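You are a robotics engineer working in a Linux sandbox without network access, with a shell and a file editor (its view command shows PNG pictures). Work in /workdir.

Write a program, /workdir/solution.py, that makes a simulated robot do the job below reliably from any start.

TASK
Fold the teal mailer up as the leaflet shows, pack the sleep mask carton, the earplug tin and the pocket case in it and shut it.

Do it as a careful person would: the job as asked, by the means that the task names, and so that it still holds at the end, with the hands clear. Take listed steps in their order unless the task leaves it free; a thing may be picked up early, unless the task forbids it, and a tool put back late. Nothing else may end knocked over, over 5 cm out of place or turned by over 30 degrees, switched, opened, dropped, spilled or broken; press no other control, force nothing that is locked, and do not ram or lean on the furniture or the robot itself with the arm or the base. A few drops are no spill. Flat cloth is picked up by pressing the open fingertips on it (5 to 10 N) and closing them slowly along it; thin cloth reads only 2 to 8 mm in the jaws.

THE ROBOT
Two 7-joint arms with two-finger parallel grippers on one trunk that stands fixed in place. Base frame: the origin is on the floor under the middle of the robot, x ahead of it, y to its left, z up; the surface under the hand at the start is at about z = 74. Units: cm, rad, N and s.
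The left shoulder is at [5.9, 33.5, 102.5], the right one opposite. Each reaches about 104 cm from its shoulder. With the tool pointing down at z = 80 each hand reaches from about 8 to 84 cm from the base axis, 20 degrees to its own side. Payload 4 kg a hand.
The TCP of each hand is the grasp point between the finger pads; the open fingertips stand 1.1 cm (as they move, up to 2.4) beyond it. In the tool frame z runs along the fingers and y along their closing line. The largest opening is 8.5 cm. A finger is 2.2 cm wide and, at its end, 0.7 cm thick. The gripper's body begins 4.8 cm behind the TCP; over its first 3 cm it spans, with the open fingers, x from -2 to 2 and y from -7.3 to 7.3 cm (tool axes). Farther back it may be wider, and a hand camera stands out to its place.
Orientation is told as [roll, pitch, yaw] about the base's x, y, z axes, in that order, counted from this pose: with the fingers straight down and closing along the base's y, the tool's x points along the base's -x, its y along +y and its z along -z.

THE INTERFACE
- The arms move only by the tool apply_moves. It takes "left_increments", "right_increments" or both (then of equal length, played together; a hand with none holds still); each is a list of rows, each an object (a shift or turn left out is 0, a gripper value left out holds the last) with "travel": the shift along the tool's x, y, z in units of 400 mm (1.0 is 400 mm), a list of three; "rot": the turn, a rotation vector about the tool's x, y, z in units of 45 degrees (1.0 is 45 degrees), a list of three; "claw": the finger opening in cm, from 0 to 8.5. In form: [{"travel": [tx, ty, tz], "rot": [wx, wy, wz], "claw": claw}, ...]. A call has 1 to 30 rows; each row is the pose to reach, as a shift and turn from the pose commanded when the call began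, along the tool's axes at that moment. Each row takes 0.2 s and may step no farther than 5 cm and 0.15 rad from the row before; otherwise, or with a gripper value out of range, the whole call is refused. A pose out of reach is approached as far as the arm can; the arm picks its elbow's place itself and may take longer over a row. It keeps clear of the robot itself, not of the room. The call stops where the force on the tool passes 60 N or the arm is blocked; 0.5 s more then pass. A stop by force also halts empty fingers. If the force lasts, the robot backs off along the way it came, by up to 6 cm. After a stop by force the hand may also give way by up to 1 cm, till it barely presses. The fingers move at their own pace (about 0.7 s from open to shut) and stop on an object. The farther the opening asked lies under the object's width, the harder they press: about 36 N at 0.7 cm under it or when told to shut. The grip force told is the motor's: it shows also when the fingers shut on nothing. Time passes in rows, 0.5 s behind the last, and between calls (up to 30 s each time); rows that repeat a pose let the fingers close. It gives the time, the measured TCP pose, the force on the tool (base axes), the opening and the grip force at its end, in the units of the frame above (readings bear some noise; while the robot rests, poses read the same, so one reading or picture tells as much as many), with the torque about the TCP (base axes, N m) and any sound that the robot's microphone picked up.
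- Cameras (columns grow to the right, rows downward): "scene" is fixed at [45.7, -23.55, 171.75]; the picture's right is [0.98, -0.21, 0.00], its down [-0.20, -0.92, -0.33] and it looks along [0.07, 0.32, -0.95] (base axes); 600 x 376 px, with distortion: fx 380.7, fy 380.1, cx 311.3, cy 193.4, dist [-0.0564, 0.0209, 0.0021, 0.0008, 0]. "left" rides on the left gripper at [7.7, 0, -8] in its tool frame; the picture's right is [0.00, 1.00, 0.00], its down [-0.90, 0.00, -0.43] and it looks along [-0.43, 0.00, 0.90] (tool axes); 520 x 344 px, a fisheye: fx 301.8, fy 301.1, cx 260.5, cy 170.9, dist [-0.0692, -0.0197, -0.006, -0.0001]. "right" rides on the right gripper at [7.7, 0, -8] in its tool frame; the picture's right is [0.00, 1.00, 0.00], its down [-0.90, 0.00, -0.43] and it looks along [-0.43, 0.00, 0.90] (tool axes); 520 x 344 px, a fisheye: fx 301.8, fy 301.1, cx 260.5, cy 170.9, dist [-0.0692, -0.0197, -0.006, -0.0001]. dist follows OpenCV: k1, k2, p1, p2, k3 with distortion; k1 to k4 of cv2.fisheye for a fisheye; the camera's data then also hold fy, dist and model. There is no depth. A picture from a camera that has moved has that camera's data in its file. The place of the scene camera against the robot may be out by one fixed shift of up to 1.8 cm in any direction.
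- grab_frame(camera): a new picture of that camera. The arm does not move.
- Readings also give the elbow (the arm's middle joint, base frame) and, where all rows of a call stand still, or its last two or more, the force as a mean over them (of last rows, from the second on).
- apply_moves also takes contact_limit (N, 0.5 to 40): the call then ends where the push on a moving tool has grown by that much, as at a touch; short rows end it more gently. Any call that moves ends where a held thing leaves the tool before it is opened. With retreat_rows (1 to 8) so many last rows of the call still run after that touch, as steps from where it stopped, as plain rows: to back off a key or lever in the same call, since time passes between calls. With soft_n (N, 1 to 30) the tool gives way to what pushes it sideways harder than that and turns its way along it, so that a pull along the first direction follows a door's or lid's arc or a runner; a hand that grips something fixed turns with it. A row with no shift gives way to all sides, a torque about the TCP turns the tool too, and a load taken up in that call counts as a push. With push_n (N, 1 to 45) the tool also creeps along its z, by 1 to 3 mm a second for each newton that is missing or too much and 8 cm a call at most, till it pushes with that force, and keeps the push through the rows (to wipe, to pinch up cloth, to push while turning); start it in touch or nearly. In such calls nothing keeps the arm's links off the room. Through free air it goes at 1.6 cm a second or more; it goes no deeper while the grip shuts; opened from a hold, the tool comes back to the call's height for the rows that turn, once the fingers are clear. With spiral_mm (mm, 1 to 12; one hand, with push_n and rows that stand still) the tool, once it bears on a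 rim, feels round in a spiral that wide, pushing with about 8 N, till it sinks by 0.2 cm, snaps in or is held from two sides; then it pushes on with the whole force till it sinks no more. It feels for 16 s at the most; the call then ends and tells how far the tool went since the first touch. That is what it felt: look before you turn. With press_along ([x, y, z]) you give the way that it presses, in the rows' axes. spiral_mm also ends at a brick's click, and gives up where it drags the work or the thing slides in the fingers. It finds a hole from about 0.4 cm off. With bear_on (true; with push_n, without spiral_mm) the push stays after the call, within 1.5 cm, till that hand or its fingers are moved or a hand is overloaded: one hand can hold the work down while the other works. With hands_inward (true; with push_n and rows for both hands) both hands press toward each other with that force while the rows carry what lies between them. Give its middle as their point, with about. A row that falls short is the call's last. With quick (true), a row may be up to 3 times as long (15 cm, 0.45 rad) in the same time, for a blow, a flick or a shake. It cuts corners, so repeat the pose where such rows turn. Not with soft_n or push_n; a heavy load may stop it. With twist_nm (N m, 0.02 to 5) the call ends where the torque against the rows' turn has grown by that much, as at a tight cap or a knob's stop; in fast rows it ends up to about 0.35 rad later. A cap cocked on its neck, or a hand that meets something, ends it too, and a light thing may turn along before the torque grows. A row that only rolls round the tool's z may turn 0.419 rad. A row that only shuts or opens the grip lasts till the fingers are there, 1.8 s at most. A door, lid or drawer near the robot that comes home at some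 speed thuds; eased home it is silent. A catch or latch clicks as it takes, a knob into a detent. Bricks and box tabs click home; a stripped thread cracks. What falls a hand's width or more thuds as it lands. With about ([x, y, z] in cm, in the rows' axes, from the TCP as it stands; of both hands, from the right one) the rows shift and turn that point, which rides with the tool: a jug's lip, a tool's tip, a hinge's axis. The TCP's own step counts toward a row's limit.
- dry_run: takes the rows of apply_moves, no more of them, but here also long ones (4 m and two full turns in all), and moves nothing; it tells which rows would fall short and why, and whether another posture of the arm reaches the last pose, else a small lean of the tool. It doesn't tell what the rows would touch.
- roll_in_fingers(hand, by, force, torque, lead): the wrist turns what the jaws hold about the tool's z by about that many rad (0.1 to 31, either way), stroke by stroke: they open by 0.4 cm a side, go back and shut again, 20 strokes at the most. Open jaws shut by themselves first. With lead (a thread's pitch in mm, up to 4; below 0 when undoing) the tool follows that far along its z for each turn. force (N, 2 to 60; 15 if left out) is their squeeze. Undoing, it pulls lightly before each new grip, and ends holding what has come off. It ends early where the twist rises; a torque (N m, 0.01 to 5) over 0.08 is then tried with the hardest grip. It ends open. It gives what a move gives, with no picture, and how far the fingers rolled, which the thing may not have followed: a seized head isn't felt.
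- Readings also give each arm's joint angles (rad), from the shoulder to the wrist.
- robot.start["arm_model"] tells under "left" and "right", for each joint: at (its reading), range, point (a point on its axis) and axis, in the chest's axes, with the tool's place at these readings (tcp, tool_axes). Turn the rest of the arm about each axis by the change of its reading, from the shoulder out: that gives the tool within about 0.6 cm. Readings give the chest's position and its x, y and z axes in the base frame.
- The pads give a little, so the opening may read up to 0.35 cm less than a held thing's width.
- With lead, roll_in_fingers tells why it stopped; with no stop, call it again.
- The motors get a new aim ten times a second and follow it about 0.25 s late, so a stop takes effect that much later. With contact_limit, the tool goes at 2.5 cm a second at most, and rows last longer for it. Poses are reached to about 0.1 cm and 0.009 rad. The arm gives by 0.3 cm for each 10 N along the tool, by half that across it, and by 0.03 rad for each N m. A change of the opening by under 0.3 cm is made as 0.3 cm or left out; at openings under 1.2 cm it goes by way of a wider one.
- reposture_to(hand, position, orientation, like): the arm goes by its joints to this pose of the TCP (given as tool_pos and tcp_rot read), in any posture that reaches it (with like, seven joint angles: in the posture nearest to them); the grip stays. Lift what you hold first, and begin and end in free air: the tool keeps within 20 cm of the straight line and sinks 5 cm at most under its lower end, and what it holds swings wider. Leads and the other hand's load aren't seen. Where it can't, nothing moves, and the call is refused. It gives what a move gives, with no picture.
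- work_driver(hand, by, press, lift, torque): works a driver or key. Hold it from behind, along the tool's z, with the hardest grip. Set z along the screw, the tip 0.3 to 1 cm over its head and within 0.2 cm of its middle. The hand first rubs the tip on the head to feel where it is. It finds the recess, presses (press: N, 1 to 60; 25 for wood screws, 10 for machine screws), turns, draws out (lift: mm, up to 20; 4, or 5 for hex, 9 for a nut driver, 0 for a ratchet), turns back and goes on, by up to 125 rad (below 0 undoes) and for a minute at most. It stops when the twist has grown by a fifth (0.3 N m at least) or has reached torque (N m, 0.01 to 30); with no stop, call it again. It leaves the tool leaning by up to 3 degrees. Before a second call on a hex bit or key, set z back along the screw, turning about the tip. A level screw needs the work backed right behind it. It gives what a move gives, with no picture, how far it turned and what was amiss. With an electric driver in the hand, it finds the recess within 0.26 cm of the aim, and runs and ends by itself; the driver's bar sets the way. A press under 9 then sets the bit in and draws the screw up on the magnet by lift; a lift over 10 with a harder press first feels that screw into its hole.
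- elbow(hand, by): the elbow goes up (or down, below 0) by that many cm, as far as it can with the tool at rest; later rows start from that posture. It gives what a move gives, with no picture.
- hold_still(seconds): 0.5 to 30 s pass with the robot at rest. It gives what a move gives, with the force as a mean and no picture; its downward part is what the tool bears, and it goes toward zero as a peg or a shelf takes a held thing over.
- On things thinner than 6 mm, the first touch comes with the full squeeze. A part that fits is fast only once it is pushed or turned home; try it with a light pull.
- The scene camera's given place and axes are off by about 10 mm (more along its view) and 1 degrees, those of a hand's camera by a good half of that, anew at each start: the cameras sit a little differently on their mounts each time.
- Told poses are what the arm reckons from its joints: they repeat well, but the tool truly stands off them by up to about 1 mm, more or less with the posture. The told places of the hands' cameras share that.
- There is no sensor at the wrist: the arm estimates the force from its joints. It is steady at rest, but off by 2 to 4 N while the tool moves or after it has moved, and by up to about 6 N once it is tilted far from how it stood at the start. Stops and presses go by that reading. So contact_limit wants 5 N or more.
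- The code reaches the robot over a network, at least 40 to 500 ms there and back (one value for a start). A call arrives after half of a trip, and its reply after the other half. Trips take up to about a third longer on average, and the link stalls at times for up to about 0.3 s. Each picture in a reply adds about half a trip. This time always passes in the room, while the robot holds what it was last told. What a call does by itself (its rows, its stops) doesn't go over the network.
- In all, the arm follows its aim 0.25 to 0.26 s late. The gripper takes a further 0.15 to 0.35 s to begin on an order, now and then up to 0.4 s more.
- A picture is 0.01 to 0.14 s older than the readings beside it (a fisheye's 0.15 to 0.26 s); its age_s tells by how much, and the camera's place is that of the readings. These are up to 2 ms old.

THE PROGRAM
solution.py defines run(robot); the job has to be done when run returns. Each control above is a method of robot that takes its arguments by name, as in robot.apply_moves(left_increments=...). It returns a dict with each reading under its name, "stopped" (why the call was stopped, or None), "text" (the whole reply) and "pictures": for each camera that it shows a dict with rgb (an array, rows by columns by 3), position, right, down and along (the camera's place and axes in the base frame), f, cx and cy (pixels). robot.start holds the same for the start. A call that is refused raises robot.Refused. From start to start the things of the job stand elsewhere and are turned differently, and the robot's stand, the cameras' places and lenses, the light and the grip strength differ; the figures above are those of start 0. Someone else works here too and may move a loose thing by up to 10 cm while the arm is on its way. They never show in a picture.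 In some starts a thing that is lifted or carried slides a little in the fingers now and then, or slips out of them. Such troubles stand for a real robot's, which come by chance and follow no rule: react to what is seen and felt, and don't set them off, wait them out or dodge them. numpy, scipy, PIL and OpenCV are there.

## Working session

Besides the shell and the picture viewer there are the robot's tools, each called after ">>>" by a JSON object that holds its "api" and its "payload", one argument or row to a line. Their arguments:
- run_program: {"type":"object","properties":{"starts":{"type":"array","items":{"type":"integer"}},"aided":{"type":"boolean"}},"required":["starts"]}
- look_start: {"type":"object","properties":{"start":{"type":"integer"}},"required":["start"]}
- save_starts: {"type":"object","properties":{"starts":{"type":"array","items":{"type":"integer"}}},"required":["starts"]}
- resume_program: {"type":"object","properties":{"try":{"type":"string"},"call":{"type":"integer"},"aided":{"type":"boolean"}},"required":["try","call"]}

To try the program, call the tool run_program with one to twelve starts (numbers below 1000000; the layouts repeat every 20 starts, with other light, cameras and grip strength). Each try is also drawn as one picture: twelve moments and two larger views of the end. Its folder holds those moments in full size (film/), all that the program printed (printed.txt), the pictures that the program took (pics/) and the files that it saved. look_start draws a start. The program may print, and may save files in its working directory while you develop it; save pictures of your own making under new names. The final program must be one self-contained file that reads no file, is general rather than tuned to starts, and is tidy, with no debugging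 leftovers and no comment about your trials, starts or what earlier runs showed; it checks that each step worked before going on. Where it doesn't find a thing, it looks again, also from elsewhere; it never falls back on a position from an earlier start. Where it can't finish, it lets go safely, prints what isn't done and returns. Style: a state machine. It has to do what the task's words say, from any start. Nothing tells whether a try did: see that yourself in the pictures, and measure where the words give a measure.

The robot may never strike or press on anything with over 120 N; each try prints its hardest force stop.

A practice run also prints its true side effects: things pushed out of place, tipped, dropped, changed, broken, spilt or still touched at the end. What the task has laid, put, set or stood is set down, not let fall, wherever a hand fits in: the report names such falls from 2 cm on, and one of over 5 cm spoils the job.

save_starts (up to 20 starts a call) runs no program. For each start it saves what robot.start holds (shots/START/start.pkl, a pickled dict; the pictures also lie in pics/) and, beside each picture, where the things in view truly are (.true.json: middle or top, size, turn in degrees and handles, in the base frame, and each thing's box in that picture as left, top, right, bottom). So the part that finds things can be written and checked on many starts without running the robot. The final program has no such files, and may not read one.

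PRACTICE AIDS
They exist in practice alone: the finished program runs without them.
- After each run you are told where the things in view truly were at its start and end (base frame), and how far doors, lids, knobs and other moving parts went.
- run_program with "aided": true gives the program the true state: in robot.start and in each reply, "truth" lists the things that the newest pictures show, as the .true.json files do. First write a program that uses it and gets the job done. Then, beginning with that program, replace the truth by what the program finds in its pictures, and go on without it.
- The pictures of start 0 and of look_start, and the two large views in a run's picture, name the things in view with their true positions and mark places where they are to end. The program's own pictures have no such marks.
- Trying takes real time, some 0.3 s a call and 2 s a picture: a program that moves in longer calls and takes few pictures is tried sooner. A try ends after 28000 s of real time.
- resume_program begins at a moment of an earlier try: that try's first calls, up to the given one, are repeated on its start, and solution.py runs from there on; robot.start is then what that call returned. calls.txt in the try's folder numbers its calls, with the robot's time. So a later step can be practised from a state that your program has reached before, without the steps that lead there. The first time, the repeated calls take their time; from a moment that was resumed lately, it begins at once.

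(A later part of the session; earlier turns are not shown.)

>>> {"api": "run_program", "payload": {
  "starts": [210,211,212,213,214,215,216,217,218,219]
}}

```text
start 210: the program ran to its end; ended at 1017 s after 459 calls; force stops 0; side effects: none; picture: runs/111_start210/film.png
truly, at the start (base frame, cm): teal mailer middle [51.6, 23.6, 74.1], turned -55.0 degrees; sleep mask carton middle [54.3, -8.8, 75.3], turned -114.0 degrees; teal mailer inside top [52.0, 23.8, 74.3], turned -55.0 degrees; earplug tin middle [47.6, -5.6, 75.3], turned -126.0 degrees; pocket case middle [41.1, -2.9, 75.3], turned -110.0 degrees; teal mailer left back ear middle [52.4, 37.6, 74.1], turned to 0.0 degrees (shut 90.0, open 0.0); teal mailer left outer wall middle [44.8, 33.4, 74.1], turned to -0.0 degrees (shut 90.0, open 0.0); teal mailer left wall top middle [42.8, 36.3, 74.1], turned to 0.0 degrees (shut 90.0, open 0.0); teal mailer left inner wall middle [40.8, 39.1, 74.1], turned to 0.0 degrees (shut 90.0, open 0.0); teal mailer left lid wing middle [60.2, 41.8, 74.1], turned to 0.0 degrees (shut 90.0, open 0.0); teal mailer back wall middle [58.9, 28.7, 74.1], turned to -0.0 degrees (shut 90.0, open 0.0); teal mailer left front ear middle [38.2, 27.6, 74.1], turned to -0.0 degrees (shut 90.0, open 0.0); teal mailer lid middle [65.9, 33.6, 74.1], turned to -0.0 degrees (shut 90.0, open 0.0); order tray middle [48.0, -5.8, 74.5], turned -116.0 degrees; teal mailer front wall middle [44.5, 18.6, 74.1], turned to 0.0 degrees (shut 90.0, open 0.0); teal mailer tuck flap middle [72.7, 38.3, 74.1], turned to -0.0 degrees (shut 90.0, open 0.0)
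truly, at the end (base frame, cm): teal mailer left wall top middle [46.9, 23.2, 80.4], turned to 93.7 degrees (shut 90.0, open 0.0); teal mailer left outer wall middle [46.9, 23.6, 77.3], turned to 89.6 degrees (shut 90.0, open 0.0); teal mailer left lid wing middle [47.0, 22.5, 77.9], turned to 89.0 degrees (shut 90.0, open 0.0); teal mailer left inner wall middle [46.9, 22.9, 77.3], turned to 85.7 degrees (shut 90.0, open 0.0); teal mailer lid middle [47.0, 14.7, 80.2], turned to 91.5 degrees (shut 90.0, open 0.0); order tray middle [48.0, -5.8, 74.5], turned -116.0 degrees; teal mailer front wall middle [41.3, 14.7, 77.3], turned to 89.7 degrees (shut 90.0, open 0.0); teal mailer tuck flap middle [41.6, 14.7, 77.2], turned to 88.1 degrees (shut 90.0, open 0.0); teal mailer back wall middle [52.6, 14.7, 77.3], turned to 90.7 degrees (shut 90.0, open 0.0)
truly, parts that move: teal mailer left back ear turns from 90 (shut) to 0 (open) degrees: 0 at the start, -14.2 to 155 on the way, 89.5 at the end; teal mailer left outer wall turns from 90 (shut) to 0 (open) degrees: -0 at the start, -0 to 90.4 on the way, 89.6 at the end; teal mailer left wall top turns from 90 (shut) to 0 (open) degrees: 0 at the start, -0.4 to 99.3 on the way, 93.7 at the end; teal mailer left inner wall turns from 90 (shut) to 0 (open) degrees: 0 at the start, 0 to 109.7 on the way, 85.7 at the end; teal mailer left lid wing turns from 90 (shut) to 0 (open) degrees: 0 at the start, 0 to 168.2 on the way, 89 at the end; teal mailer back wall turns from 90 (shut) to 0 (open) degrees: -0 at the start, -0 to 145.3 on the way, 90.7 at the end; teal mailer left front ear turns from 90 (shut) to 0 (open) degrees: -0 at the start, -56.2 to 154.7 on the way, 89.5 at the end; teal mailer lid turns from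 90 (shut) to 0 (open) degrees: -0 at the start, -0.2 to 91.5 on the way, 91.5 at the end
pack (tin): the tin is not in the jaws
The mailer is folded, packed and shut.

start 211: the program ran to its end; ended at 834 s after 390 calls; force stops 0; side effects: none; picture: runs/111_start211/film.png
truly, at the start (base frame, cm): teal mailer middle [48.5, 13.8, 74.1], turned -94.0 degrees; sleep mask carton middle [53.1, -23.8, 75.3], turned 148.0 degrees; teal mailer inside top [48.9, 13.8, 74.3], turned -94.0 degrees; earplug tin middle [57.2, -17.5, 75.3], turned 136.0 degrees; pocket case middle [60.8, -11.5, 75.3], turned 152.0 degrees; order tray middle [57.0, -17.9, 74.5], turned 146.0 degrees; teal mailer left outer wall middle [49.4, 25.8, 74.1], turned to -0.0 degrees (shut 90.0, open 0.0); teal mailer back wall middle [57.3, 13.2, 74.1], turned to -0.0 degrees (shut 90.0, open 0.0); teal mailer left back ear middle [57.9, 24.2, 74.1], turned to 0.0 degrees (shut 90.0, open 0.0); teal mailer right inner wall middle [47.1, -5.0, 74.1], turned to 0.0 degrees (shut 90.0, open 0.0); teal mailer left wall top middle [49.6, 29.3, 74.1], turned to 0.0 degrees (shut 90.0, open 0.0); teal mailer front wall middle [39.7, 14.5, 74.1], turned to 0.0 degrees (shut 90.0, open 0.0); teal mailer left front ear middle [40.6, 25.4, 74.1], turned to -0.0 degrees (shut 90.0, open 0.0); teal mailer left inner wall middle [49.9, 32.7, 74.1], turned to 0.0 degrees (shut 90.0, open 0.0); teal mailer right wall top middle [47.3, -1.6, 74.1], turned to 0.0 degrees (shut 90.0, open 0.0); teal mailer lid middle [65.9, 12.5, 74.1], turned to -0.0 degrees (shut 90.0, open 0.0)
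truly, at the end (base frame, cm): order tray middle [57.0, -17.9, 74.5], turned 146.0 degrees; teal mailer left wall top middle [46.8, 18.3, 80.4], turned to 94.5 degrees (shut 90.0, open 0.0); teal mailer left outer wall middle [46.8, 18.6, 77.3], turned to 89.6 degrees (shut 90.0, open 0.0); teal mailer left lid wing middle [46.9, 17.5, 77.9], turned to 88.6 degrees (shut 90.0, open 0.0); teal mailer left inner wall middle [46.8, 17.9, 77.3], turned to 85.2 degrees (shut 90.0, open 0.0); teal mailer right wall top middle [47.0, 1.2, 80.4], turned to 93.0 degrees (shut 90.0, open 0.0)
truly, parts that move: teal mailer left outer wall turns from 90 (shut) to 0 (open) degrees: -0 at the start, -0 to 90.4 on the way, 89.6 at the end; teal mailer back wall turns from 90 (shut) to 0 (open) degrees: -0 at the start, -0 to 146.6 on the way, 90.8 at the end; teal mailer left back ear turns from 90 (shut) to 0 (open) degrees: 0 at the start, -17.7 to 154.3 on the way, 89.5 at the end; teal mailer right inner wall turns from 90 (shut) to 0 (open) degrees: 0 at the start, 0 to 103.9 on the way, 86.4 at the end; teal mailer left wall top turns from 90 (shut) to 0 (open) degrees: 0 at the start, -0.4 to 99.4 on the way, 94.5 at the end; teal mailer front wall turns from 90 (shut) to 0 (open) degrees: 0 at the start, 0 to 155.1 on the way, 89.6 at the end; teal mailer left front ear turns from 90 (shut) to 0 (open) degrees: -0 at the start, -59.2 to 153.4 on the way, 89.5 at the end; teal mailer left inner wall turns from 90 (shut) to 0 (open) degrees: 0 at the start, 0 to 105.8 on the way, 85.2 at the end
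The mailer is folded, packed and shut.

start 212: the program ran to its end; ended at 1024 s after 445 calls; force stops 0; side effects: none; picture: runs/111_start212/film.png
truly, at the start (base frame, cm): teal mailer middle [39.8, 23.8, 74.1], turned -118.0 degrees; sleep mask carton middle [63.2, -11.2, 75.3], turned -94.0 degrees; teal mailer inside top [40.1, 23.7, 74.3], turned -118.0 degrees; earplug tin middle [55.7, -10.4, 75.3], turned -106.0 degrees; pocket case middle [48.7, -10.0, 75.3], turned -90.0 degrees; order tray middle [56.2, -10.5, 74.5], turned -96.0 degrees; teal mailer left back ear middle [52.6, 29.5, 74.1], turned to 0.0 degrees (shut 90.0, open 0.0); teal mailer left inner wall middle [48.6, 40.6, 74.1], turned to 0.0 degrees (shut 90.0, open 0.0); teal mailer left wall top middle [47.0, 37.5, 74.1], turned to 0.0 degrees (shut 90.0, open 0.0); teal mailer left outer wall middle [45.4, 34.5, 74.1], turned to -0.0 degrees (shut 90.0, open 0.0); teal mailer left lid wing middle [59.9, 24.6, 74.1], turned to 0.0 degrees (shut 90.0, open 0.0); teal mailer back wall middle [47.6, 19.7, 74.1], turned to -0.0 degrees (shut 90.0, open 0.0); teal mailer left front ear middle [37.2, 37.6, 74.1], turned to -0.0 degrees (shut 90.0, open 0.0); teal mailer right lid wing middle [50.6, 6.8, 74.1], turned to 0.0 degrees (shut 90.0, open 0.0); teal mailer lid middle [55.2, 15.7, 74.1], turned to -0.0 degrees (shut 90.0, open 0.0); leaflet middle [82.8, 23.8, 87.3], turned -76.0 degrees
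truly, at the end (base frame, cm): teal mailer left wall top middle [45.0, 18.4, 80.4], turned to 92.8 degrees (shut 90.0, open 0.0); teal mailer left outer wall middle [45.0, 18.7, 77.3], turned to 89.6 degrees (shut 90.0, open 0.0); teal mailer left lid wing middle [45.2, 17.6, 77.9], turned to 89.0 degrees (shut 90.0, open 0.0); teal mailer left inner wall middle [45.0, 18.0, 77.3], turned to 86.5 degrees (shut 90.0, open 0.0); order tray middle [56.2, -10.5, 74.5], turned -96.0 degrees; teal mailer right wall top middle [45.1, 1.4, 80.4], turned to 93.2 degrees (shut 90.0, open 0.0)
truly, parts that move: teal mailer left back ear turns from 90 (shut) to 0 (open) degrees: 0 at the start, -20.2 to 156.2 on the way, 89.5 at the end; teal mailer left inner wall turns from 90 (shut) to 0 (open) degrees: 0 at the start, 0 to 108.9 on the way, 86.5 at the end; teal mailer left wall top turns from 90 (shut) to 0 (open) degrees: 0 at the start, -0.4 to 99.4 on the way, 92.8 at the end; teal mailer left outer wall turns from 90 (shut) to 0 (open) degrees: -0 at the start, -0 to 90.4 on the way, 89.6 at the end; teal mailer left lid wing turns from 90 (shut) to 0 (open) degrees: 0 at the start, 0 to 171 on the way, 89 at the end; teal mailer back wall turns from 90 (shut) to 0 (open) degrees: -0 at the start, -0.2 to 147.8 on the way, 90.5 at the end; teal mailer left front ear turns from 90 (shut) to 0 (open) degrees: -0 at the start, -56.9 to 154.5 on the way, 89.5 at the end; teal mailer right lid wing turns from 90 (shut) to 0 (open) degrees: 0 at the start, 0 to 168.9 on the way, 89 at the end
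pack (tin): the tin is not in the jaws
The mailer is folded, packed and shut.

start 213: the program ran to its end; ended at 950 s after 415 calls; force stops 0; side effects: none; picture: runs/111_start213/film.png
truly, at the start (base frame, cm): teal mailer middle [44.3, 32.7, 74.1], turned -88.0 degrees; sleep mask carton middle [38.2, -14.4, 75.3], turned 110.0 degrees; teal mailer inside top [44.7, 32.7, 74.3], turned -88.0 degrees; earplug tin middle [45.4, -12.2, 75.3], turned 98.0 degrees; pocket case middle [51.9, -9.6, 75.3], turned 114.0 degrees; teal mailer back wall middle [53.1, 33.1, 74.1], turned to -0.0 degrees (shut 90.0, open 0.0); teal mailer left back ear middle [52.5, 44.1, 74.1], turned to 0.0 degrees (shut 90.0, open 0.0); teal mailer lid middle [61.7, 33.4, 74.1], turned to -0.0 degrees (shut 90.0, open 0.0); teal mailer left lid wing middle [61.4, 43.4, 74.1], turned to 0.0 degrees (shut 90.0, open 0.0); teal mailer left outer wall middle [43.8, 44.7, 74.1], turned to -0.0 degrees (shut 90.0, open 0.0); teal mailer left wall top middle [43.7, 48.2, 74.1], turned to 0.0 degrees (shut 90.0, open 0.0); teal mailer right back ear middle [53.4, 22.1, 74.1], turned to 0.0 degrees (shut 90.0, open 0.0); teal mailer right lid wing middle [62.1, 23.4, 74.1], turned to 0.0 degrees (shut 90.0, open 0.0); teal mailer tuck flap middle [70.0, 33.7, 74.1], turned to -0.0 degrees (shut 90.0, open 0.0); teal mailer left inner wall middle [43.6, 51.6, 74.1], turned to 0.0 degrees (shut 90.0, open 0.0); teal mailer front wall middle [35.5, 32.4, 74.1], turned to 0.0 degrees (shut 90.0, open 0.0)
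truly, at the end (base frame, cm): order tray middle [44.9, -12.3, 74.5], turned 108.0 degrees; teal mailer left wall top middle [45.0, 18.4, 80.4], turned to 93.2 degrees (shut 90.0, open 0.0); teal mailer left outer wall middle [45.0, 18.8, 77.3], turned to 89.6 degrees (shut 90.0, open 0.0); teal mailer left lid wing middle [45.1, 17.7, 78.0], turned to 89.0 degrees (shut 90.0, open 0.0); teal mailer right wall top middle [44.9, 1.4, 80.4], turned to 92.6 degrees (shut 90.0, open 0.0)
truly, parts that move: teal mailer back wall turns from 90 (shut) to 0 (open) degrees: -0 at the start, -0 to 147.3 on the way, 90.3 at the end; teal mailer left back ear turns from 90 (shut) to 0 (open) degrees: 0 at the start, -18.9 to 155.1 on the way, 89.5 at the end; teal mailer lid turns from 90 (shut) to 0 (open) degrees: -0 at the start, -0 to 90.6 on the way, 90.6 at the end; teal mailer left lid wing turns from 90 (shut) to 0 (open) degrees: 0 at the start, 0 to 172 on the way, 89 at the end; teal mailer left outer wall turns from 90 (shut) to 0 (open) degrees: -0 at the start, -0 to 90.4 on the way, 89.6 at the end; teal mailer left wall top turns from 90 (shut) to 0 (open) degrees: 0 at the start, -0.4 to 99.5 on the way, 93.2 at the end; teal mailer right back ear turns from 90 (shut) to 0 (open) degrees: 0 at the start, -18.9 to 154.4 on the way, 89.5 at the end; teal mailer right lid wing turns from 90 (shut) to 0 (open) degrees: 0 at the start, 0 to 172 on the way, 89 at the end
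The mailer is folded, packed and shut.

start 214: the program ran to its end; ended at 42 s after 35 calls; force stops 0; side effects: none; picture: runs/111_start214/film.png
truly, at the start (base frame, cm): teal mailer middle [49.6, 9.8, 74.1], turned -48.0 degrees; sleep mask carton middle [49.9, -24.5, 75.3], turned 64.0 degrees; teal mailer inside top [49.9, 10.0, 74.3], turned -48.0 degrees; earplug tin middle [56.5, -28.0, 75.3], turned 52.0 degrees; pocket case middle [62.9, -31.0, 75.3], turned 68.0 degrees; teal mailer back wall middle [56.2, 15.7, 74.1], turned to -0.0 degrees (shut 90.0, open 0.0); teal mailer left back ear middle [48.7, 23.7, 74.1], turned to 0.0 degrees (shut 90.0, open 0.0); teal mailer left outer wall middle [41.6, 18.7, 74.1], turned to -0.0 degrees (shut 90.0, open 0.0); order tray middle [56.1, -27.8, 74.5], turned 62.0 degrees; teal mailer lid middle [62.6, 21.5, 74.1], turned to -0.0 degrees (shut 90.0, open 0.0); teal mailer left lid wing middle [55.9, 28.9, 74.1], turned to 0.0 degrees (shut 90.0, open 0.0); teal mailer left wall top middle [39.3, 21.3, 74.1], turned to 0.0 degrees (shut 90.0, open 0.0); teal mailer right back ear middle [63.4, 7.4, 74.1], turned to 0.0 degrees (shut 90.0, open 0.0); teal mailer front wall middle [43.1, 3.9, 74.1], turned to 0.0 degrees (shut 90.0, open 0.0); teal mailer right outer wall middle [57.7, 0.9, 74.1], turned to -0.0 degrees (shut 90.0, open 0.0); teal mailer left front ear middle [35.8, 12.1, 74.1], turned to -0.0 degrees (shut 90.0, open 0.0)
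truly, at the end (base frame, cm): teal mailer middle [49.6, 9.8, 74.1], turned -48.0 degrees; sleep mask carton middle [49.9, -24.5, 75.3], turned 64.0 degrees; teal mailer inside top [49.9, 10.0, 74.3], turned -48.0 degrees; earplug tin middle [56.5, -28.0, 75.3], turned 52.0 degrees; pocket case middle [62.9, -31.0, 75.3], turned 68.0 degrees; order tray middle [56.1, -27.8, 74.5], turned 62.0 degrees; teal mailer left lid wing middle [55.9, 28.9, 74.1], turned to 0.0 degrees (shut 90.0, open 0.0); teal mailer left inner wall middle [37.0, 23.8, 74.1], turned to 0.0 degrees (shut 90.0, open 0.0); teal mailer left back ear middle [48.7, 23.7, 74.1], turned to 0.0 degrees (shut 90.0, open 0.0); teal mailer left wall top middle [39.3, 21.3, 74.1], turned to 0.0 degrees (shut 90.0, open 0.0); teal mailer left outer wall middle [41.6, 18.7, 74.1], turned to -0.0 degrees (shut 90.0, open 0.0)
truly, parts that move: teal mailer back wall turns from 90 (shut) to 0 (open) degrees: -0 at the start, -0 to -0 on the way, -0 at the end; teal mailer left back ear turns from 90 (shut) to 0 (open) degrees: 0 at the start, 0 to 0 on the way, 0 at the end; teal mailer left outer wall turns from 90 (shut) to 0 (open) degrees: -0 at the start, -0 to -0 on the way, -0 at the end; teal mailer lid turns from 90 (shut) to 0 (open) degrees: -0 at the start, -0 to -0 on the way, -0 at the end; teal mailer left lid wing turns from 90 (shut) to 0 (open) degrees: 0 at the start, 0 to 0 on the way, 0 at the end; teal mailer left wall top turns from 90 (shut) to 0 (open) degrees: 0 at the start, 0 to 0 on the way, 0 at the end; teal mailer right back ear turns from 90 (shut) to 0 (open) degrees: 0 at the start, 0 to 0 on the way, 0 at the end; teal mailer front wall turns from 90 (shut) to 0 (open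) degrees: 0 at the start, 0 to 0 on the way, 0 at the end
survey: out of reach
survey: out of reach
survey: out of reach
survey: out of reach
survey: out of reach
Not done: survey, find tray, square up, raise front wall, raise back wall, crease back wall, fold ears (left), fold ears (right), roll side (right), roll side (left), pack (carton), pack (tin), pack (case), fold wing (left), fold wing (right), shut lid

start 215: the program ran to its end; ended at 1000 s after 419 calls; force stops 0; side effects: none; picture: runs/111_start215/film.png
truly, at the start (base frame, cm): teal mailer middle [38.7, 20.5, 74.1], turned -118.0 degrees; sleep mask carton middle [65.1, -4.2, 75.3], turned -62.0 degrees; teal mailer inside top [39.1, 20.3, 74.3], turned -118.0 degrees; earplug tin middle [58.4, -7.5, 75.3], turned -74.0 degrees; pocket case middle [52.3, -10.9, 75.3], turned -58.0 degrees; teal mailer left inner wall middle [47.5, 37.3, 74.1], turned to 0.0 degrees (shut 90.0, open 0.0); teal mailer left wall top middle [45.9, 34.2, 74.1], turned to 0.0 degrees (shut 90.0, open 0.0); teal mailer left outer wall middle [44.3, 31.1, 74.1], turned to -0.0 degrees (shut 90.0, open 0.0); teal mailer left back ear middle [51.5, 26.2, 74.1], turned to 0.0 degrees (shut 90.0, open 0.0); teal mailer left front ear middle [36.2, 34.3, 74.1], turned to -0.0 degrees (shut 90.0, open 0.0); teal mailer left lid wing middle [58.9, 21.3, 74.1], turned to 0.0 degrees (shut 90.0, open 0.0); teal mailer back wall middle [46.5, 16.4, 74.1], turned to -0.0 degrees (shut 90.0, open 0.0); leaflet middle [81.2, 31.5, 87.3], turned -97.0 degrees; teal mailer lid middle [54.2, 12.4, 74.1], turned to -0.0 degrees (shut 90.0, open 0.0); teal mailer front wall middle [31.0, 24.6, 74.1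], turned to 0.0 degrees (shut 90.0, open 0.0); order tray middle [58.8, -7.3, 74.5], turned -64.0 degrees
truly, at the end (base frame, cm): teal mailer left wall top middle [44.7, 18.3, 80.4], turned to 93.1 degrees (shut 90.0, open 0.0); teal mailer left outer wall middle [44.6, 18.7, 77.3], turned to 89.6 degrees (shut 90.0, open 0.0); teal mailer left lid wing middle [44.8, 17.6, 77.9], turned to 89.0 degrees (shut 90.0, open 0.0); teal mailer left inner wall middle [44.7, 17.9, 77.3], turned to 86.3 degrees (shut 90.0, open 0.0); order tray middle [58.8, -7.3, 74.5], turned -64.0 degrees; teal mailer right wall top middle [45.1, 1.3, 80.4], turned to 93.6 degrees (shut 90.0, open 0.0)
truly, parts that move: teal mailer left inner wall turns from 90 (shut) to 0 (open) degrees: 0 at the start, 0 to 98.9 on the way, 86.3 at the end; teal mailer left wall top turns from 90 (shut) to 0 (open) degrees: 0 at the start, -0.5 to 99.4 on the way, 93.1 at the end; teal mailer left outer wall turns from 90 (shut) to 0 (open) degrees: -0 at the start, -0 to 90.4 on the way, 89.6 at the end; teal mailer left back ear turns from 90 (shut) to 0 (open) degrees: 0 at the start, -18.3 to 153.8 on the way, 89.5 at the end; teal mailer left front ear turns from 90 (shut) to 0 (open) degrees: -0 at the start, -65.5 to 153.9 on the way, 89.5 at the end; teal mailer left lid wing turns from 90 (shut) to 0 (open) degrees: 0 at the start, 0 to 172 on the way, 89 at the end; teal mailer back wall turns from 90 (shut) to 0 (open) degrees: -0 at the start, -0 to 147.1 on the way, 90.8 at the end; teal mailer lid turns from 90 (shut) to 0 (open) degrees: -0 at the start, -0.9 to 91.5 on the way, 91.5 at the end
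The mailer is folded, packed and shut.

start 216: the program ran to its end; ended at 894 s after 408 calls; force stops 0; side effects: none; picture: runs/111_start216/film.png
truly, at the start (base frame, cm): teal mailer middle [39.5, 10.4, 74.1], turned -46.0 degrees; sleep mask carton middle [45.2, -20.4, 75.3], turned -115.0 degrees; teal mailer inside top [39.8, 10.7, 74.3], turned -46.0 degrees; earplug tin middle [38.5, -17.0, 75.3], turned -127.0 degrees; pocket case middle [32.1, -14.1, 75.3], turned -111.0 degrees; order tray middle [38.9, -17.2, 74.5], turned -117.0 degrees; teal mailer right back ear middle [53.4, 8.5, 74.1], turned to 0.0 degrees (shut 90.0, open 0.0); teal mailer right lid wing middle [59.1, 15.3, 74.1], turned to 0.0 degrees (shut 90.0, open 0.0); teal mailer back wall middle [45.9, 16.5, 74.1], turned to -0.0 degrees (shut 90.0, open 0.0); teal mailer lid middle [52.1, 22.5, 74.1], turned to -0.0 degrees (shut 90.0, open 0.0); teal mailer right outer wall middle [47.8, 1.7, 74.1], turned to -0.0 degrees (shut 90.0, open 0.0); teal mailer right inner wall middle [52.6, -3.2, 74.1], turned to 0.0 degrees (shut 90.0, open 0.0); teal mailer tuck flap middle [58.1, 28.2, 74.1], turned to -0.0 degrees (shut 90.0, open 0.0); teal mailer right wall top middle [50.3, -0.8, 74.1], turned to 0.0 degrees (shut 90.0, open 0.0); teal mailer right front ear middle [40.9, -3.5, 74.1], turned to -0.0 degrees (shut 90.0, open 0.0); teal mailer left lid wing middle [45.2, 29.7, 74.1], turned to 0.0 degrees (shut 90.0, open 0.0)
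truly, at the end (base frame, cm): order tray middle [38.9, -17.2, 74.5], turned -117.0 degrees; teal mailer left wall top middle [44.8, 18.3, 80.4], turned to 94.3 degrees (shut 90.0, open 0.0); teal mailer left outer wall middle [44.8, 18.6, 77.3], turned to 89.6 degrees (shut 90.0, open 0.0); teal mailer left lid wing middle [44.9, 17.5, 77.9], turned to 88.3 degrees (shut 90.0, open 0.0); teal mailer right wall top middle [44.9, 1.2, 80.4], turned to 92.7 degrees (shut 90.0, open 0.0)
truly, parts that move: teal mailer right back ear turns from 90 (shut) to 0 (open) degrees: 0 at the start, -19.6 to 150.7 on the way, 89.5 at the end; teal mailer right lid wing turns from 90 (shut) to 0 (open) degrees: 0 at the start, 0 to 165.9 on the way, 89 at the end; teal mailer back wall turns from 90 (shut) to 0 (open) degrees: -0 at the start, -0 to 147.5 on the way, 90.8 at the end; teal mailer lid turns from 90 (shut) to 0 (open) degrees: -0 at the start, -0 to 91.5 on the way, 91.5 at the end; teal mailer right outer wall turns from 90 (shut) to 0 (open) degrees: -0 at the start, -0.1 to 90.7 on the way, 89.6 at the end; teal mailer right inner wall turns from 90 (shut) to 0 (open) degrees: 0 at the start, 0 to 109.1 on the way, 86.6 at the end; teal mailer tuck flap turns from 90 (shut) to 0 (open) degrees: -0 at the start, -0.6 to 112.7 on the way, 88.1 at the end; teal mailer right wall top turns from 90 (shut) to 0 (open) degrees: 0 at the start, 0 to 99 on the way, 92.7 at the end
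The mailer is folded, packed and shut.

start 217: the program ran to its end; ended at 916 s after 414 calls; force stops 0; side effects: none; picture: runs/111_start217/film.png
truly, at the start (base frame, cm): teal mailer middle [44.0, 22.2, 74.1], turned -112.0 degrees; sleep mask carton middle [45.9, -11.6, 75.3], turned 106.0 degrees; teal mailer inside top [44.4, 22.0, 74.3], turned -112.0 degrees; earplug tin middle [53.2, -9.8, 75.3], turned 94.0 degrees; pocket case middle [59.9, -7.7, 75.3], turned 110.0 degrees; order tray middle [52.7, -9.9, 74.5], turned 104.0 degrees; teal mailer right lid wing middle [56.5, 6.4, 74.1], turned to 0.0 degrees (shut 90.0, open 0.0); teal mailer right back ear middle [47.9, 8.7, 74.1], turned to 0.0 degrees (shut 90.0, open 0.0); teal mailer left outer wall middle [48.4, 33.3, 74.1], turned to -0.0 degrees (shut 90.0, open 0.0); teal mailer right inner wall middle [37.0, 4.6, 74.1], turned to 0.0 degrees (shut 90.0, open 0.0); teal mailer left wall top middle [49.7, 36.5, 74.1], turned to 0.0 degrees (shut 90.0, open 0.0); teal mailer left front ear middle [40.0, 35.6, 74.1], turned to -0.0 degrees (shut 90.0, open 0.0); teal mailer left back ear middle [56.1, 29.2, 74.1], turned to 0.0 degrees (shut 90.0, open 0.0); teal mailer front wall middle [35.8, 25.4, 74.1], turned to 0.0 degrees (shut 90.0, open 0.0); teal mailer right wall top middle [38.2, 7.8, 74.1], turned to 0.0 degrees (shut 90.0, open 0.0); teal mailer back wall middle [52.2, 18.9, 74.1], turned to -0.0 degrees (shut 90.0, open 0.0)
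truly, at the end (base frame, cm): teal mailer left wall top middle [45.0, 18.4, 80.4], turned to 93.3 degrees (shut 90.0, open 0.0); teal mailer left outer wall middle [45.0, 18.7, 77.3], turned to 89.6 degrees (shut 90.0, open 0.0); teal mailer left lid wing middle [45.1, 17.6, 77.9], turned to 89.0 degrees (shut 90.0, open 0.0); teal mailer left inner wall middle [45.0, 18.0, 77.3], turned to 86.0 degrees (shut 90.0, open 0.0); order tray middle [52.7, -9.9, 74.5], turned 104.0 degrees
truly, parts that move: teal mailer right lid wing turns from 90 (shut) to 0 (open) degrees: 0 at the start, 0 to 163.9 on the way, 89 at the end; teal mailer right back ear turns from 90 (shut) to 0 (open) degrees: 0 at the start, -18.8 to 150.9 on the way, 89.5 at the end; teal mailer left outer wall turns from 90 (shut) to 0 (open) degrees: -0 at the start, -0 to 90.4 on the way, 89.6 at the end; teal mailer right inner wall turns from 90 (shut) to 0 (open) degrees: 0 at the start, 0 to 105.8 on the way, 87 at the end; teal mailer left wall top turns from 90 (shut) to 0 (open) degrees: 0 at the start, -0.5 to 99.2 on the way, 93.3 at the end; teal mailer left front ear turns from 90 (shut) to 0 (open) degrees: -0 at the start, -66 to 156.4 on the way, 89.5 at the end; teal mailer left back ear turns from 90 (shut) to 0 (open) degrees: 0 at the start, -18.8 to 154.7 on the way, 89.5 at the end; teal mailer front wall turns from 90 (shut) to 0 (open) degrees: 0 at the start, 0 to 157.2 on the way, 89.5 at the end
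The mailer is folded, packed and shut.

start 218: the program ran to its end; ended at 1311 s after 678 calls; force stops 0; side effects: order case was dropped, not set down; pocket case was let fall 6 cm into its place; picture: runs/111_start218/film.png
truly, at the start (base frame, cm): teal mailer middle [36.7, 18.7, 74.1], turned -115.0 degrees; sleep mask carton middle [45.7, -18.6, 75.3], turned 102.0 degrees; teal mailer inside top [37.1, 18.5, 74.3], turned -115.0 degrees; earplug tin middle [53.1, -17.3, 75.3], turned 90.0 degrees; pocket case middle [59.9, -15.6, 75.3], turned 106.0 degrees; teal mailer left back ear middle [49.3, 24.9, 74.1], turned to 0.0 degrees (shut 90.0, open 0.0); teal mailer left lid wing middle [56.8, 20.3, 74.1], turned to 0.0 degrees (shut 90.0, open 0.0); teal mailer back wall middle [44.7, 14.9, 74.1], turned to -0.0 degrees (shut 90.0, open 0.0); teal mailer lid middle [52.5, 11.2, 74.1], turned to -0.0 degrees (shut 90.0, open 0.0); teal mailer left outer wall middle [41.9, 29.6, 74.1], turned to -0.0 degrees (shut 90.0, open 0.0); teal mailer left wall top middle [43.4, 32.7, 74.1], turned to 0.0 degrees (shut 90.0, open 0.0); teal mailer left inner wall middle [44.8, 35.8, 74.1], turned to 0.0 degrees (shut 90.0, open 0.0); order tray middle [52.6, -17.4, 74.5], turned 100.0 degrees; teal mailer tuck flap middle [59.9, 7.7, 74.1], turned to -0.0 degrees (shut 90.0, open 0.0); teal mailer right back ear middle [39.8, 5.1, 74.1], turned to 0.0 degrees (shut 90.0, open 0.0); teal mailer right lid wing middle [48.2, 2.2, 74.1], turned to 0.0 degrees (shut 90.0, open 0.0)
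truly, at the end (base frame, cm): teal mailer middle [45.0, 10.5, 74.1], turned -90.0 degrees; sleep mask carton middle [45.6, 10.5, 75.2], turned -180.0 degrees; teal mailer inside top [45.4, 10.5, 74.3], turned -90.0 degrees; earplug tin middle [47.2, 10.6, 77.0], turned 124.0 degrees; pocket case middle [62.0, -10.0, 76.5], turned 10.0 degrees; teal mailer left lid wing middle [50.7, 20.5, 86.0], turned to 1.1 degrees (shut 90.0, open 0.0); order tray middle [52.6, -17.4, 74.5], turned 100.0 degrees; teal mailer left wall top middle [45.0, 19.0, 80.4], turned to 93.7 degrees (shut 90.0, open 0.0); teal mailer left outer wall middle [45.0, 19.3, 77.3], turned to 89.6 degrees (shut 90.0, open 0.0); teal mailer left inner wall middle [45.0, 18.6, 77.3], turned to 85.6 degrees (shut 90.0, open 0.0); teal mailer tuck flap middle [50.9, 10.5, 94.2], turned to -0.0 degrees (shut 90.0, open 0.0); teal mailer right lid wing middle [50.8, 0.5, 86.0], turned to 0.1 degrees (shut 90.0, open 0.0); teal mailer lid middle [50.8, 10.5, 85.9], turned to 0.2 degrees (shut 90.0, open 0.0)
truly, parts that move: teal mailer left back ear turns from 90 (shut) to 0 (open) degrees: 0 at the start, -19.6 to 153.4 on the way, 89.5 at the end; teal mailer left lid wing turns from 90 (shut) to 0 (open) degrees: 0 at the start, 0 to 1.4 on the way, 1.1 at the end; teal mailer back wall turns from 90 (shut) to 0 (open) degrees: -0 at the start, -0 to 147.5 on the way, 89.4 at the end; teal mailer lid turns from 90 (shut) to 0 (open) degrees: -0 at the start, -0 to 8.5 on the way, 0.2 at the end; teal mailer left outer wall turns from 90 (shut) to 0 (open) degrees: -0 at the start, -0 to 90.4 on the way, 89.6 at the end; teal mailer left wall top turns from 90 (shut) to 0 (open) degrees: 0 at the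 start, -0.4 to 99.4 on the way, 93.7 at the end; teal mailer left inner wall turns from 90 (shut) to 0 (open) degrees: 0 at the start, 0 to 110.2 on the way, 85.6 at the end; teal mailer tuck flap turns from 90 (shut) to 0 (open) degrees: -0 at the start, -0 to -0 on the way, -0 at the end
pack (case): the case is not in the jaws
pack (case): the case is not in sight
pack (case): the case is not in sight
pack (case): the case is not in sight
pack (case): the case is not in sight
Not done: pack (case), fold wing (left), fold wing (right), shut lid

start 219: the program ran to its end; ended at 1006 s after 402 calls; force stops 0; side effects: none; picture: runs/111_start219/film.png
truly, at the start (base frame, cm): teal mailer middle [42.0, 17.9, 74.1], turned -117.0 degrees; sleep mask carton middle [52.5, -22.4, 75.3], turned -110.0 degrees; teal mailer inside top [42.4, 17.8, 74.3], turned -117.0 degrees; earplug tin middle [45.5, -19.6, 75.3], turned -122.0 degrees; pocket case middle [38.9, -17.4, 75.3], turned -106.0 degrees; teal mailer left back ear middle [54.7, 23.9, 74.1], turned to 0.0 degrees (shut 90.0, open 0.0); teal mailer left outer wall middle [47.4, 28.7, 74.1], turned to -0.0 degrees (shut 90.0, open 0.0); teal mailer left wall top middle [49.0, 31.8, 74.1], turned to 0.0 degrees (shut 90.0, open 0.0); teal mailer left lid wing middle [62.1, 19.0, 74.1], turned to 0.0 degrees (shut 90.0, open 0.0); teal mailer left inner wall middle [50.5, 34.8, 74.1], turned to 0.0 degrees (shut 90.0, open 0.0); teal mailer back wall middle [49.9, 14.0, 74.1], turned to -0.0 degrees (shut 90.0, open 0.0); order tray middle [46.0, -19.8, 74.5], turned -112.0 degrees; teal mailer lid middle [57.6, 10.1, 74.1], turned to -0.0 degrees (shut 90.0, open 0.0); teal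 mailer left front ear middle [39.2, 31.7, 74.1], turned to -0.0 degrees (shut 90.0, open 0.0); teal mailer front wall middle [34.2, 21.9, 74.1], turned to 0.0 degrees (shut 90.0, open 0.0); teal mailer tuck flap middle [65.0, 6.4, 74.1], turned to -0.0 degrees (shut 90.0, open 0.0)
truly, at the end (base frame, cm): order tray middle [46.0, -19.8, 74.5], turned -112.0 degrees; teal mailer left wall top middle [44.5, 18.4, 80.4], turned to 93.3 degrees (shut 90.0, open 0.0); teal mailer left outer wall middle [44.5, 18.8, 77.3], turned to 89.6 degrees (shut 90.0, open 0.0); teal mailer left lid wing middle [44.6, 17.6, 77.9], turned to 89.6 degrees (shut 90.0, open 0.0); teal mailer left inner wall middle [44.5, 18.1, 77.3], turned to 86.1 degrees (shut 90.0, open 0.0)
truly, parts that move: teal mailer left back ear turns from 90 (shut) to 0 (open) degrees: 0 at the start, -19.6 to 155.9 on the way, 89.5 at the end; teal mailer left outer wall turns from 90 (shut) to 0 (open) degrees: -0 at the start, -0 to 90.4 on the way, 89.6 at the end; teal mailer left wall top turns from 90 (shut) to 0 (open) degrees: 0 at the start, -0.5 to 99.4 on the way, 93.3 at the end; teal mailer left lid wing turns from 90 (shut) to 0 (open) degrees: 0 at the start, 0 to 172 on the way, 89.6 at the end; teal mailer left inner wall turns from 90 (shut) to 0 (open) degrees: 0 at the start, 0 to 110.3 on the way, 86.1 at the end; teal mailer back wall turns from 90 (shut) to 0 (open) degrees: -0 at the start, -0 to 147.5 on the way, 90.8 at the end; teal mailer lid turns from 90 (shut) to 0 (open) degrees: -0 at the start, -0.1 to 91.5 on the way, 91.5 at the end; teal mailer left front ear turns from 90 (shut) to 0 (open) degrees: -0 at the start, -51.2 to 152.5 on the way, 89.5 at the end
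The mailer is folded, packed and shut.
```

```bash
cd /workdir && ls && wc -l src/* && cat runs/111_start214/printed.txt && head -50 runs/111_start214/calls.txt
```

```text
dev
pics
runs
shots
solution.py
src
start0
tmp
   83 src/a_head.py
  188 src/b_arms.py
  294 src/c_vision.py
  142 src/d_things.py
  149 src/e_moves.py
  648 src/f_job.py
    2 src/z_run.py
 1506 total
survey: out of reach
survey: out of reach
survey: out of reach
survey: out of reach
survey: out of reach
Not done: survey, find tray, square up, raise front wall, raise back wall, crease back wall, fold ears (left), fold ears (right), roll side (right), roll side (left), pack (carton), pack (tin), pack (case), fold wing (left), fold wing (right), shut lid
1 3.2 s apply_moves
2 3.9 s apply_moves
3 5.7 s apply_moves
4 6.6 s apply_moves
5 7.4 s apply_moves
6 9.3 s apply_moves
7 10.3 s apply_moves
8 11.3 s apply_moves
9 12.2 s apply_moves
10 13.0 s apply_moves
11 13.8 s apply_moves
12 15.3 s apply_moves
13 17.1 s apply_moves
14 18.1 s apply_moves
15 19.0 s apply_moves
16 20.0 s apply_moves
17 20.7 s apply_moves
18 21.5 s apply_moves
19 23.1 s apply_moves
20 24.9 s apply_moves
21 25.8 s apply_moves
22 26.8 s apply_moves
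23 27.7 s apply_moves
24 28.5 s apply_moves
25 29.3 s apply_moves
26 30.9 s apply_moves
27 32.8 s apply_moves
28 33.8 s apply_moves
29 34.8 s apply_moves
30 35.7 s apply_moves
31 36.5 s apply_moves
32 37.2 s apply_moves
33 38.8 s apply_moves
34 40.6 s apply_moves
35 41.6 s apply_moves
```

```bash
cd /workdir && cat src/a_head* src/b_arms*
```

```text
"""Fold the teal mailer, pack three things in it and shut it.

Lengths are in cm and angles in degrees. A side is +1 (left) or -1 (right) and also names that hand.
The mailer's frame has its origin on the table under the middle of the floor panel, u toward the lid,
v to the left and z up.
"""
import re
from collections import namedtuple
from contextlib import suppress

import cv2
import numpy as np
from scipy.optimize import minimize
from scipy.signal import fftconvolve
from scipy.spatial.transform import Rotation

LEFT, RIGHT = 1, -1
HAND = {LEFT: "left", RIGHT: "right"}
TABLE = 74.0
UP = np.array([0.0, 0.0, 1.0])
FINGERS_DOWN = np.diag([-1.0, 1.0, -1.0])
SHUT_TIP = (0.0, 0.0, 2.4)

Pose = namedtuple("Pose", "p R claw")


class Trouble(Exception):
    """A step did not work; the state machine looks again and repeats it."""


# ---------------------------------------------------------------- geometry

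def vec(*values):
    return np.array(values, float)


def unit(v):
    return np.asarray(v, float) / np.linalg.norm(v)


def cos_sin(angle):
    return np.cos(np.radians(angle)), np.sin(np.radians(angle))


def wrap(angle, period=360.0):
    return (angle + period / 2) % period - period / 2


def turn(axis, angle):
    """Rotation matrix about an axis, which is a vector or one of 'x', 'y', 'z'."""
    if isinstance(axis, str):
        axis = np.eye(3)["xyz".index(axis)]
    return cv2.Rodrigues(np.radians(angle) * np.asarray(axis, float))[0]


def tool(twist, ahead=0.0, left=0.0):
    """Fingers down, twisted about the vertical, the wrist leaning ahead and to the left."""
    return cv2.Rodrigues(np.radians(vec(-left, ahead, 0)))[0] @ turn("z", twist) @ FINGERS_DOWN


def tip_length(opening):
    """How far the fingertips stand beyond the TCP at an opening."""
    return np.sqrt(5.75 ** 2 - (opening / 2 - 0.57) ** 2) - 3.32


class Frame:
    """An upright frame on the table."""

    def __init__(self, x=0.0, y=0.0, yaw=0.0):
        self.origin, self.yaw, self.axes = vec(x, y, TABLE), yaw, turn("z", yaw)

    def world(self, points):
        return self.origin + np.asarray(points, float) @ self.axes.T

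    def local(self, points):
        return (np.asarray(points, float) - self.origin) @ self.axes

    def pose(self, point, R, claw=None, at=SHUT_TIP):
        """The pose that brings the tool's point `at` to a point of this frame."""
        R = self.axes @ R
        return Pose(self.world(point) - R @ np.asarray(at, float), R, claw)


# ---------------------------------------------------------------- arms

def lean_and_twist(side, R):
    """An orientation as lean (a rotation vector) and twist, counted so that the wrist can follow."""
    back = -R[:, 2]
    axis = np.cross(UP, back)
    size = np.linalg.norm(axis)
    lean = axis / size * np.arctan2(size, back[2]) if size > 1e-9 else np.zeros(3)
    flat = cv2.Rodrigues(-lean)[0] @ R @ FINGERS_DOWN
    twist = side * np.degrees(np.arctan2(flat[1, 0], flat[0, 0]))
    return np.r_[lean, np.radians(side * ((twist + 62) % 360 - 62))]


def shoulder(side):
    return vec(5.9, 33.5 * side, 102.5)


def arm_span(side, pose):
    """From the shoulder to the wrist; the arm bends and stretches between about 25 and 72 cm."""
    return pose.p - 31 * pose.R[:, 2] - shoulder(side)


def within_reach(side, place, make):
    """make(ahead, left) with the least lean toward or away from the shoulder that leaves the arm some slack."""
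    toward = unit((shoulder(side) - place)[:2])
    poses = [make(*(lean * toward)) for lean in sorted(range(-24, 50, 3), key=abs)]
    return min(poses, key=lambda pose: max(20.0, abs(np.linalg.norm(arm_span(side, pose)) - 48)))


def roomy_lean(make):
    """A sideways lean for the left hand's pose make(lean) at which that arm is not cramped."""
    return max((20, 10, 30, 0, 35, -10, -20), key=lambda lean: min(27.0, np.linalg.norm(arm_span(LEFT, make(lean)))))


class Arms:
    """Moves both hands through lists of poses."""

    HOME = {LEFT: Pose(vec(41, 50, 102), tool(90), None), RIGHT: Pose(vec(43, -38, 102), tool(-90), None)}
    POSTURE = {LEFT: [-0.35, 0.25, 0.1, 1.7, 0.0, 1.2, 2.0], RIGHT: [-0.55, 0.3, -0.3, 1.7, 0.1, 1.2, 1.9]}

    def __init__(self, robot):
        self.robot, self.reply, self.clicks = robot, robot.start, 0
        self.base = {side: self.measured(side) for side in HAND}
        self.goal = dict(self.base)

    def measured(self, side):
        R = Rotation.from_euler("xyz", self.reply[HAND[side] + "_tcp_rot"]).as_matrix() @ FINGERS_DOWN
        return Pose(np.array(self.reply[HAND[side] + "_tool_pos"], float), R, None)

    def point(self, side, at=SHUT_TIP):
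        pose = self.measured(side)
        return pose.p + pose.R @ np.asarray(at, float)

    def is_at(self, side, pose):
        now = self.measured(side)
        return np.linalg.norm(now.p - pose.p) < 1.3 and Rotation.from_matrix(now.R.T @ pose.R).magnitude() < 0.12

    def opening(self, side):
        return self.reply[HAND[side] + "_opening"]

    def force(self, side):
        return np.array(self.reply[HAND[side] + "_force"], float)

    def listen(self, reply):
        self.clicks += sum(line.count("click") for line in reply["text"].splitlines() if "heard" in line)
        return reply

    def note(self, reply):
        self.reply = self.listen(reply)

    def path(self, side, keys, step, pace):
        p, R = self.base[side][:2]
        rows = []
        for key in keys:
            a, b = lean_and_twist(side, R), lean_and_twist(side, key.R)
            count = max(1, int(np.ceil(max(np.linalg.norm(key.p - p) / step, np.linalg.norm(b - a) / pace) - 1e-6)))
            for part in np.arange(1, count + 1) / count:
                mid = a + (b - a) * part
                Q = cv2.Rodrigues(mid[:3])[0] @ turn("z", np.degrees(mid[3])) @ FINGERS_DOWN
                rows.append(Pose(p + (key.p - p) * part, Q, key.claw))
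            p, R = key[:2]
        return rows

    def increments(self, side, rows):
        p, R = self.base[side][:2]
        return [dict(travel=(R.T @ (row.p - p) / 40).tolist(),
                     rot=(Rotation.from_matrix(R.T @ row.R).as_rotvec() / (np.pi / 4)).tolist(),
                     **({} if row.claw is None else {"claw": float(np.clip(row.claw, 0, 8.5))})) for row in rows]

    def play(self, keys, step=4.0, pace=0.12, carrying=False, **options):
        """Take each hand in `keys` through its poses. Returns why it stopped early, or None.

        A grip that is loosened on purpose also ends a call; unless something is carried, the rest is played then.
        """
        paths = {side: self.path(side, poses, step, pace) for side, poses in keys.items()}
        self.goal.update({side: Pose(*path[-1][:2], None) for side, path in paths.items()})
        done, length = 0, max(map(len, paths.values()))
        while done < length:
            for side in HAND:
                if side not in paths and self.base[side].p is not self.goal[side].p:
                    paths[side] = [self.goal[side]]
            count = min(30, length - done)
            rows = {side: [path[min(i, len(path) - 1)] for i in range(done, done + count)]
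                    for side, path in paths.items()}
            self.note(self.robot.apply_moves(
                **{HAND[side] + "_increments": self.increments(side, rows[side]) for side in rows}, **options))
            why = self.reply["stopped"]
            if not why and "as far as the arm can" in self.reply["text"] and not all(
                    self.is_at(side, rows[side][-1]) for side in rows):
                why = "out of reach"
            if not why:
                self.base.update({side: rows[side][-1] for side in rows})
                done += count
                continue
            self.base = {side: self.measured(side) for side in HAND}
            if "left the tool" in why and not carrying:
                row = re.search(r"in row (\d+)", self.reply["text"])
                done += int(row.group(1)) - 1 if row else 0
                for side in paths:
                    rest = paths[side][min(done, len(paths[side]) - 1):]
                    paths[side] = self.path(side, rest, step, pace)
                done, length = 0, max(map(len, paths.values()))
                continue
            self.goal.update({side: self.base[side] for side in keys})
            if "contact_limit" in options or carrying and "left the tool" in why:
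                return why
            raise Trouble(why)
        return None

    def move(self, side, *keys, **options):
        return self.play({side: keys}, **options)

    def wait(self, seconds):
        self.note(self.robot.hold_still(seconds=seconds))

    def shift(self, side, by, claw=None):
        """The hand's present goal, shifted."""
        return Pose(self.goal[side].p + by, self.goal[side].R, claw)

    def grip(self, side, claw):
        self.move(side, self.shift(side, 0, claw))

    def way_home(self, side):
        """Straight up to a safe height, then over to the hand's resting place."""
        above = self.shift(side, UP * max(0.0, TABLE + 27 - self.goal[side].p[2]))
        span = arm_span(side, above)
        return [above._replace(p=above.p - unit(span) * max(0.0, np.linalg.norm(span) - 69)), self.HOME[side]]

    def rest(self, *sides):
        self.play({side: self.way_home(side) for side in sides})

    def swing_elbow(self, side, like):
        """Without moving the hand, take the posture that is nearest to these joint angles."""
        p, R = self.goal[side][:2]
        angles = Rotation.from_matrix(R @ FINGERS_DOWN).as_euler("xyz")
        for _ in range(4):
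            with suppress(self.robot.Refused):
                self.note(self.robot.reposture_to(hand=HAND[side], position=p.tolist(), orientation=angles.tolist(),
                                                  like=like))
                self.base[side] = self.goal[side] = self.measured(side)
                return
        raise Trouble("the arm finds no way into its posture")

    def start_afresh(self, *sides):
        """Bring these arms to their resting places in a known posture."""
        self.rest(*sides)
        for side in sides:
            self.swing_elbow(side, self.POSTURE[side])

    def pinches(self, side):
        return 0.12 < self.opening(side) < 0.75

    def let_go(self):
        """Set down what is carried, open the hands and draw them back; the one that holds the card goes last."""
        self.goal = dict(self.base)
        if self.opening(RIGHT) > 3 and self.reply["right_gripper_force"] > 10:
            with suppress(Trouble, self.robot.Refused):
                self.move(RIGHT, self.shift(RIGHT, (TABLE - self.point(RIGHT)[2]) * UP), step=0.5, contact_limit=9)
        for side in sorted(HAND, key=lambda side: (self.pinches(side), -self.point(side)[2])):
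            for length in (0.7, 11.0):
                with suppress(Trouble, self.robot.Refused):
                    claw = max(3.0, self.opening(side) + 1) if length < 1 and self.opening(side) > 0.12 else None
                    self.move(side, self.shift(side, -length * self.goal[side].R[:, 2], claw), step=2.5)
        for side in HAND:
            with suppress(Trouble, self.robot.Refused):
                self.move(side, *self.way_home(side), step=2.5)
```

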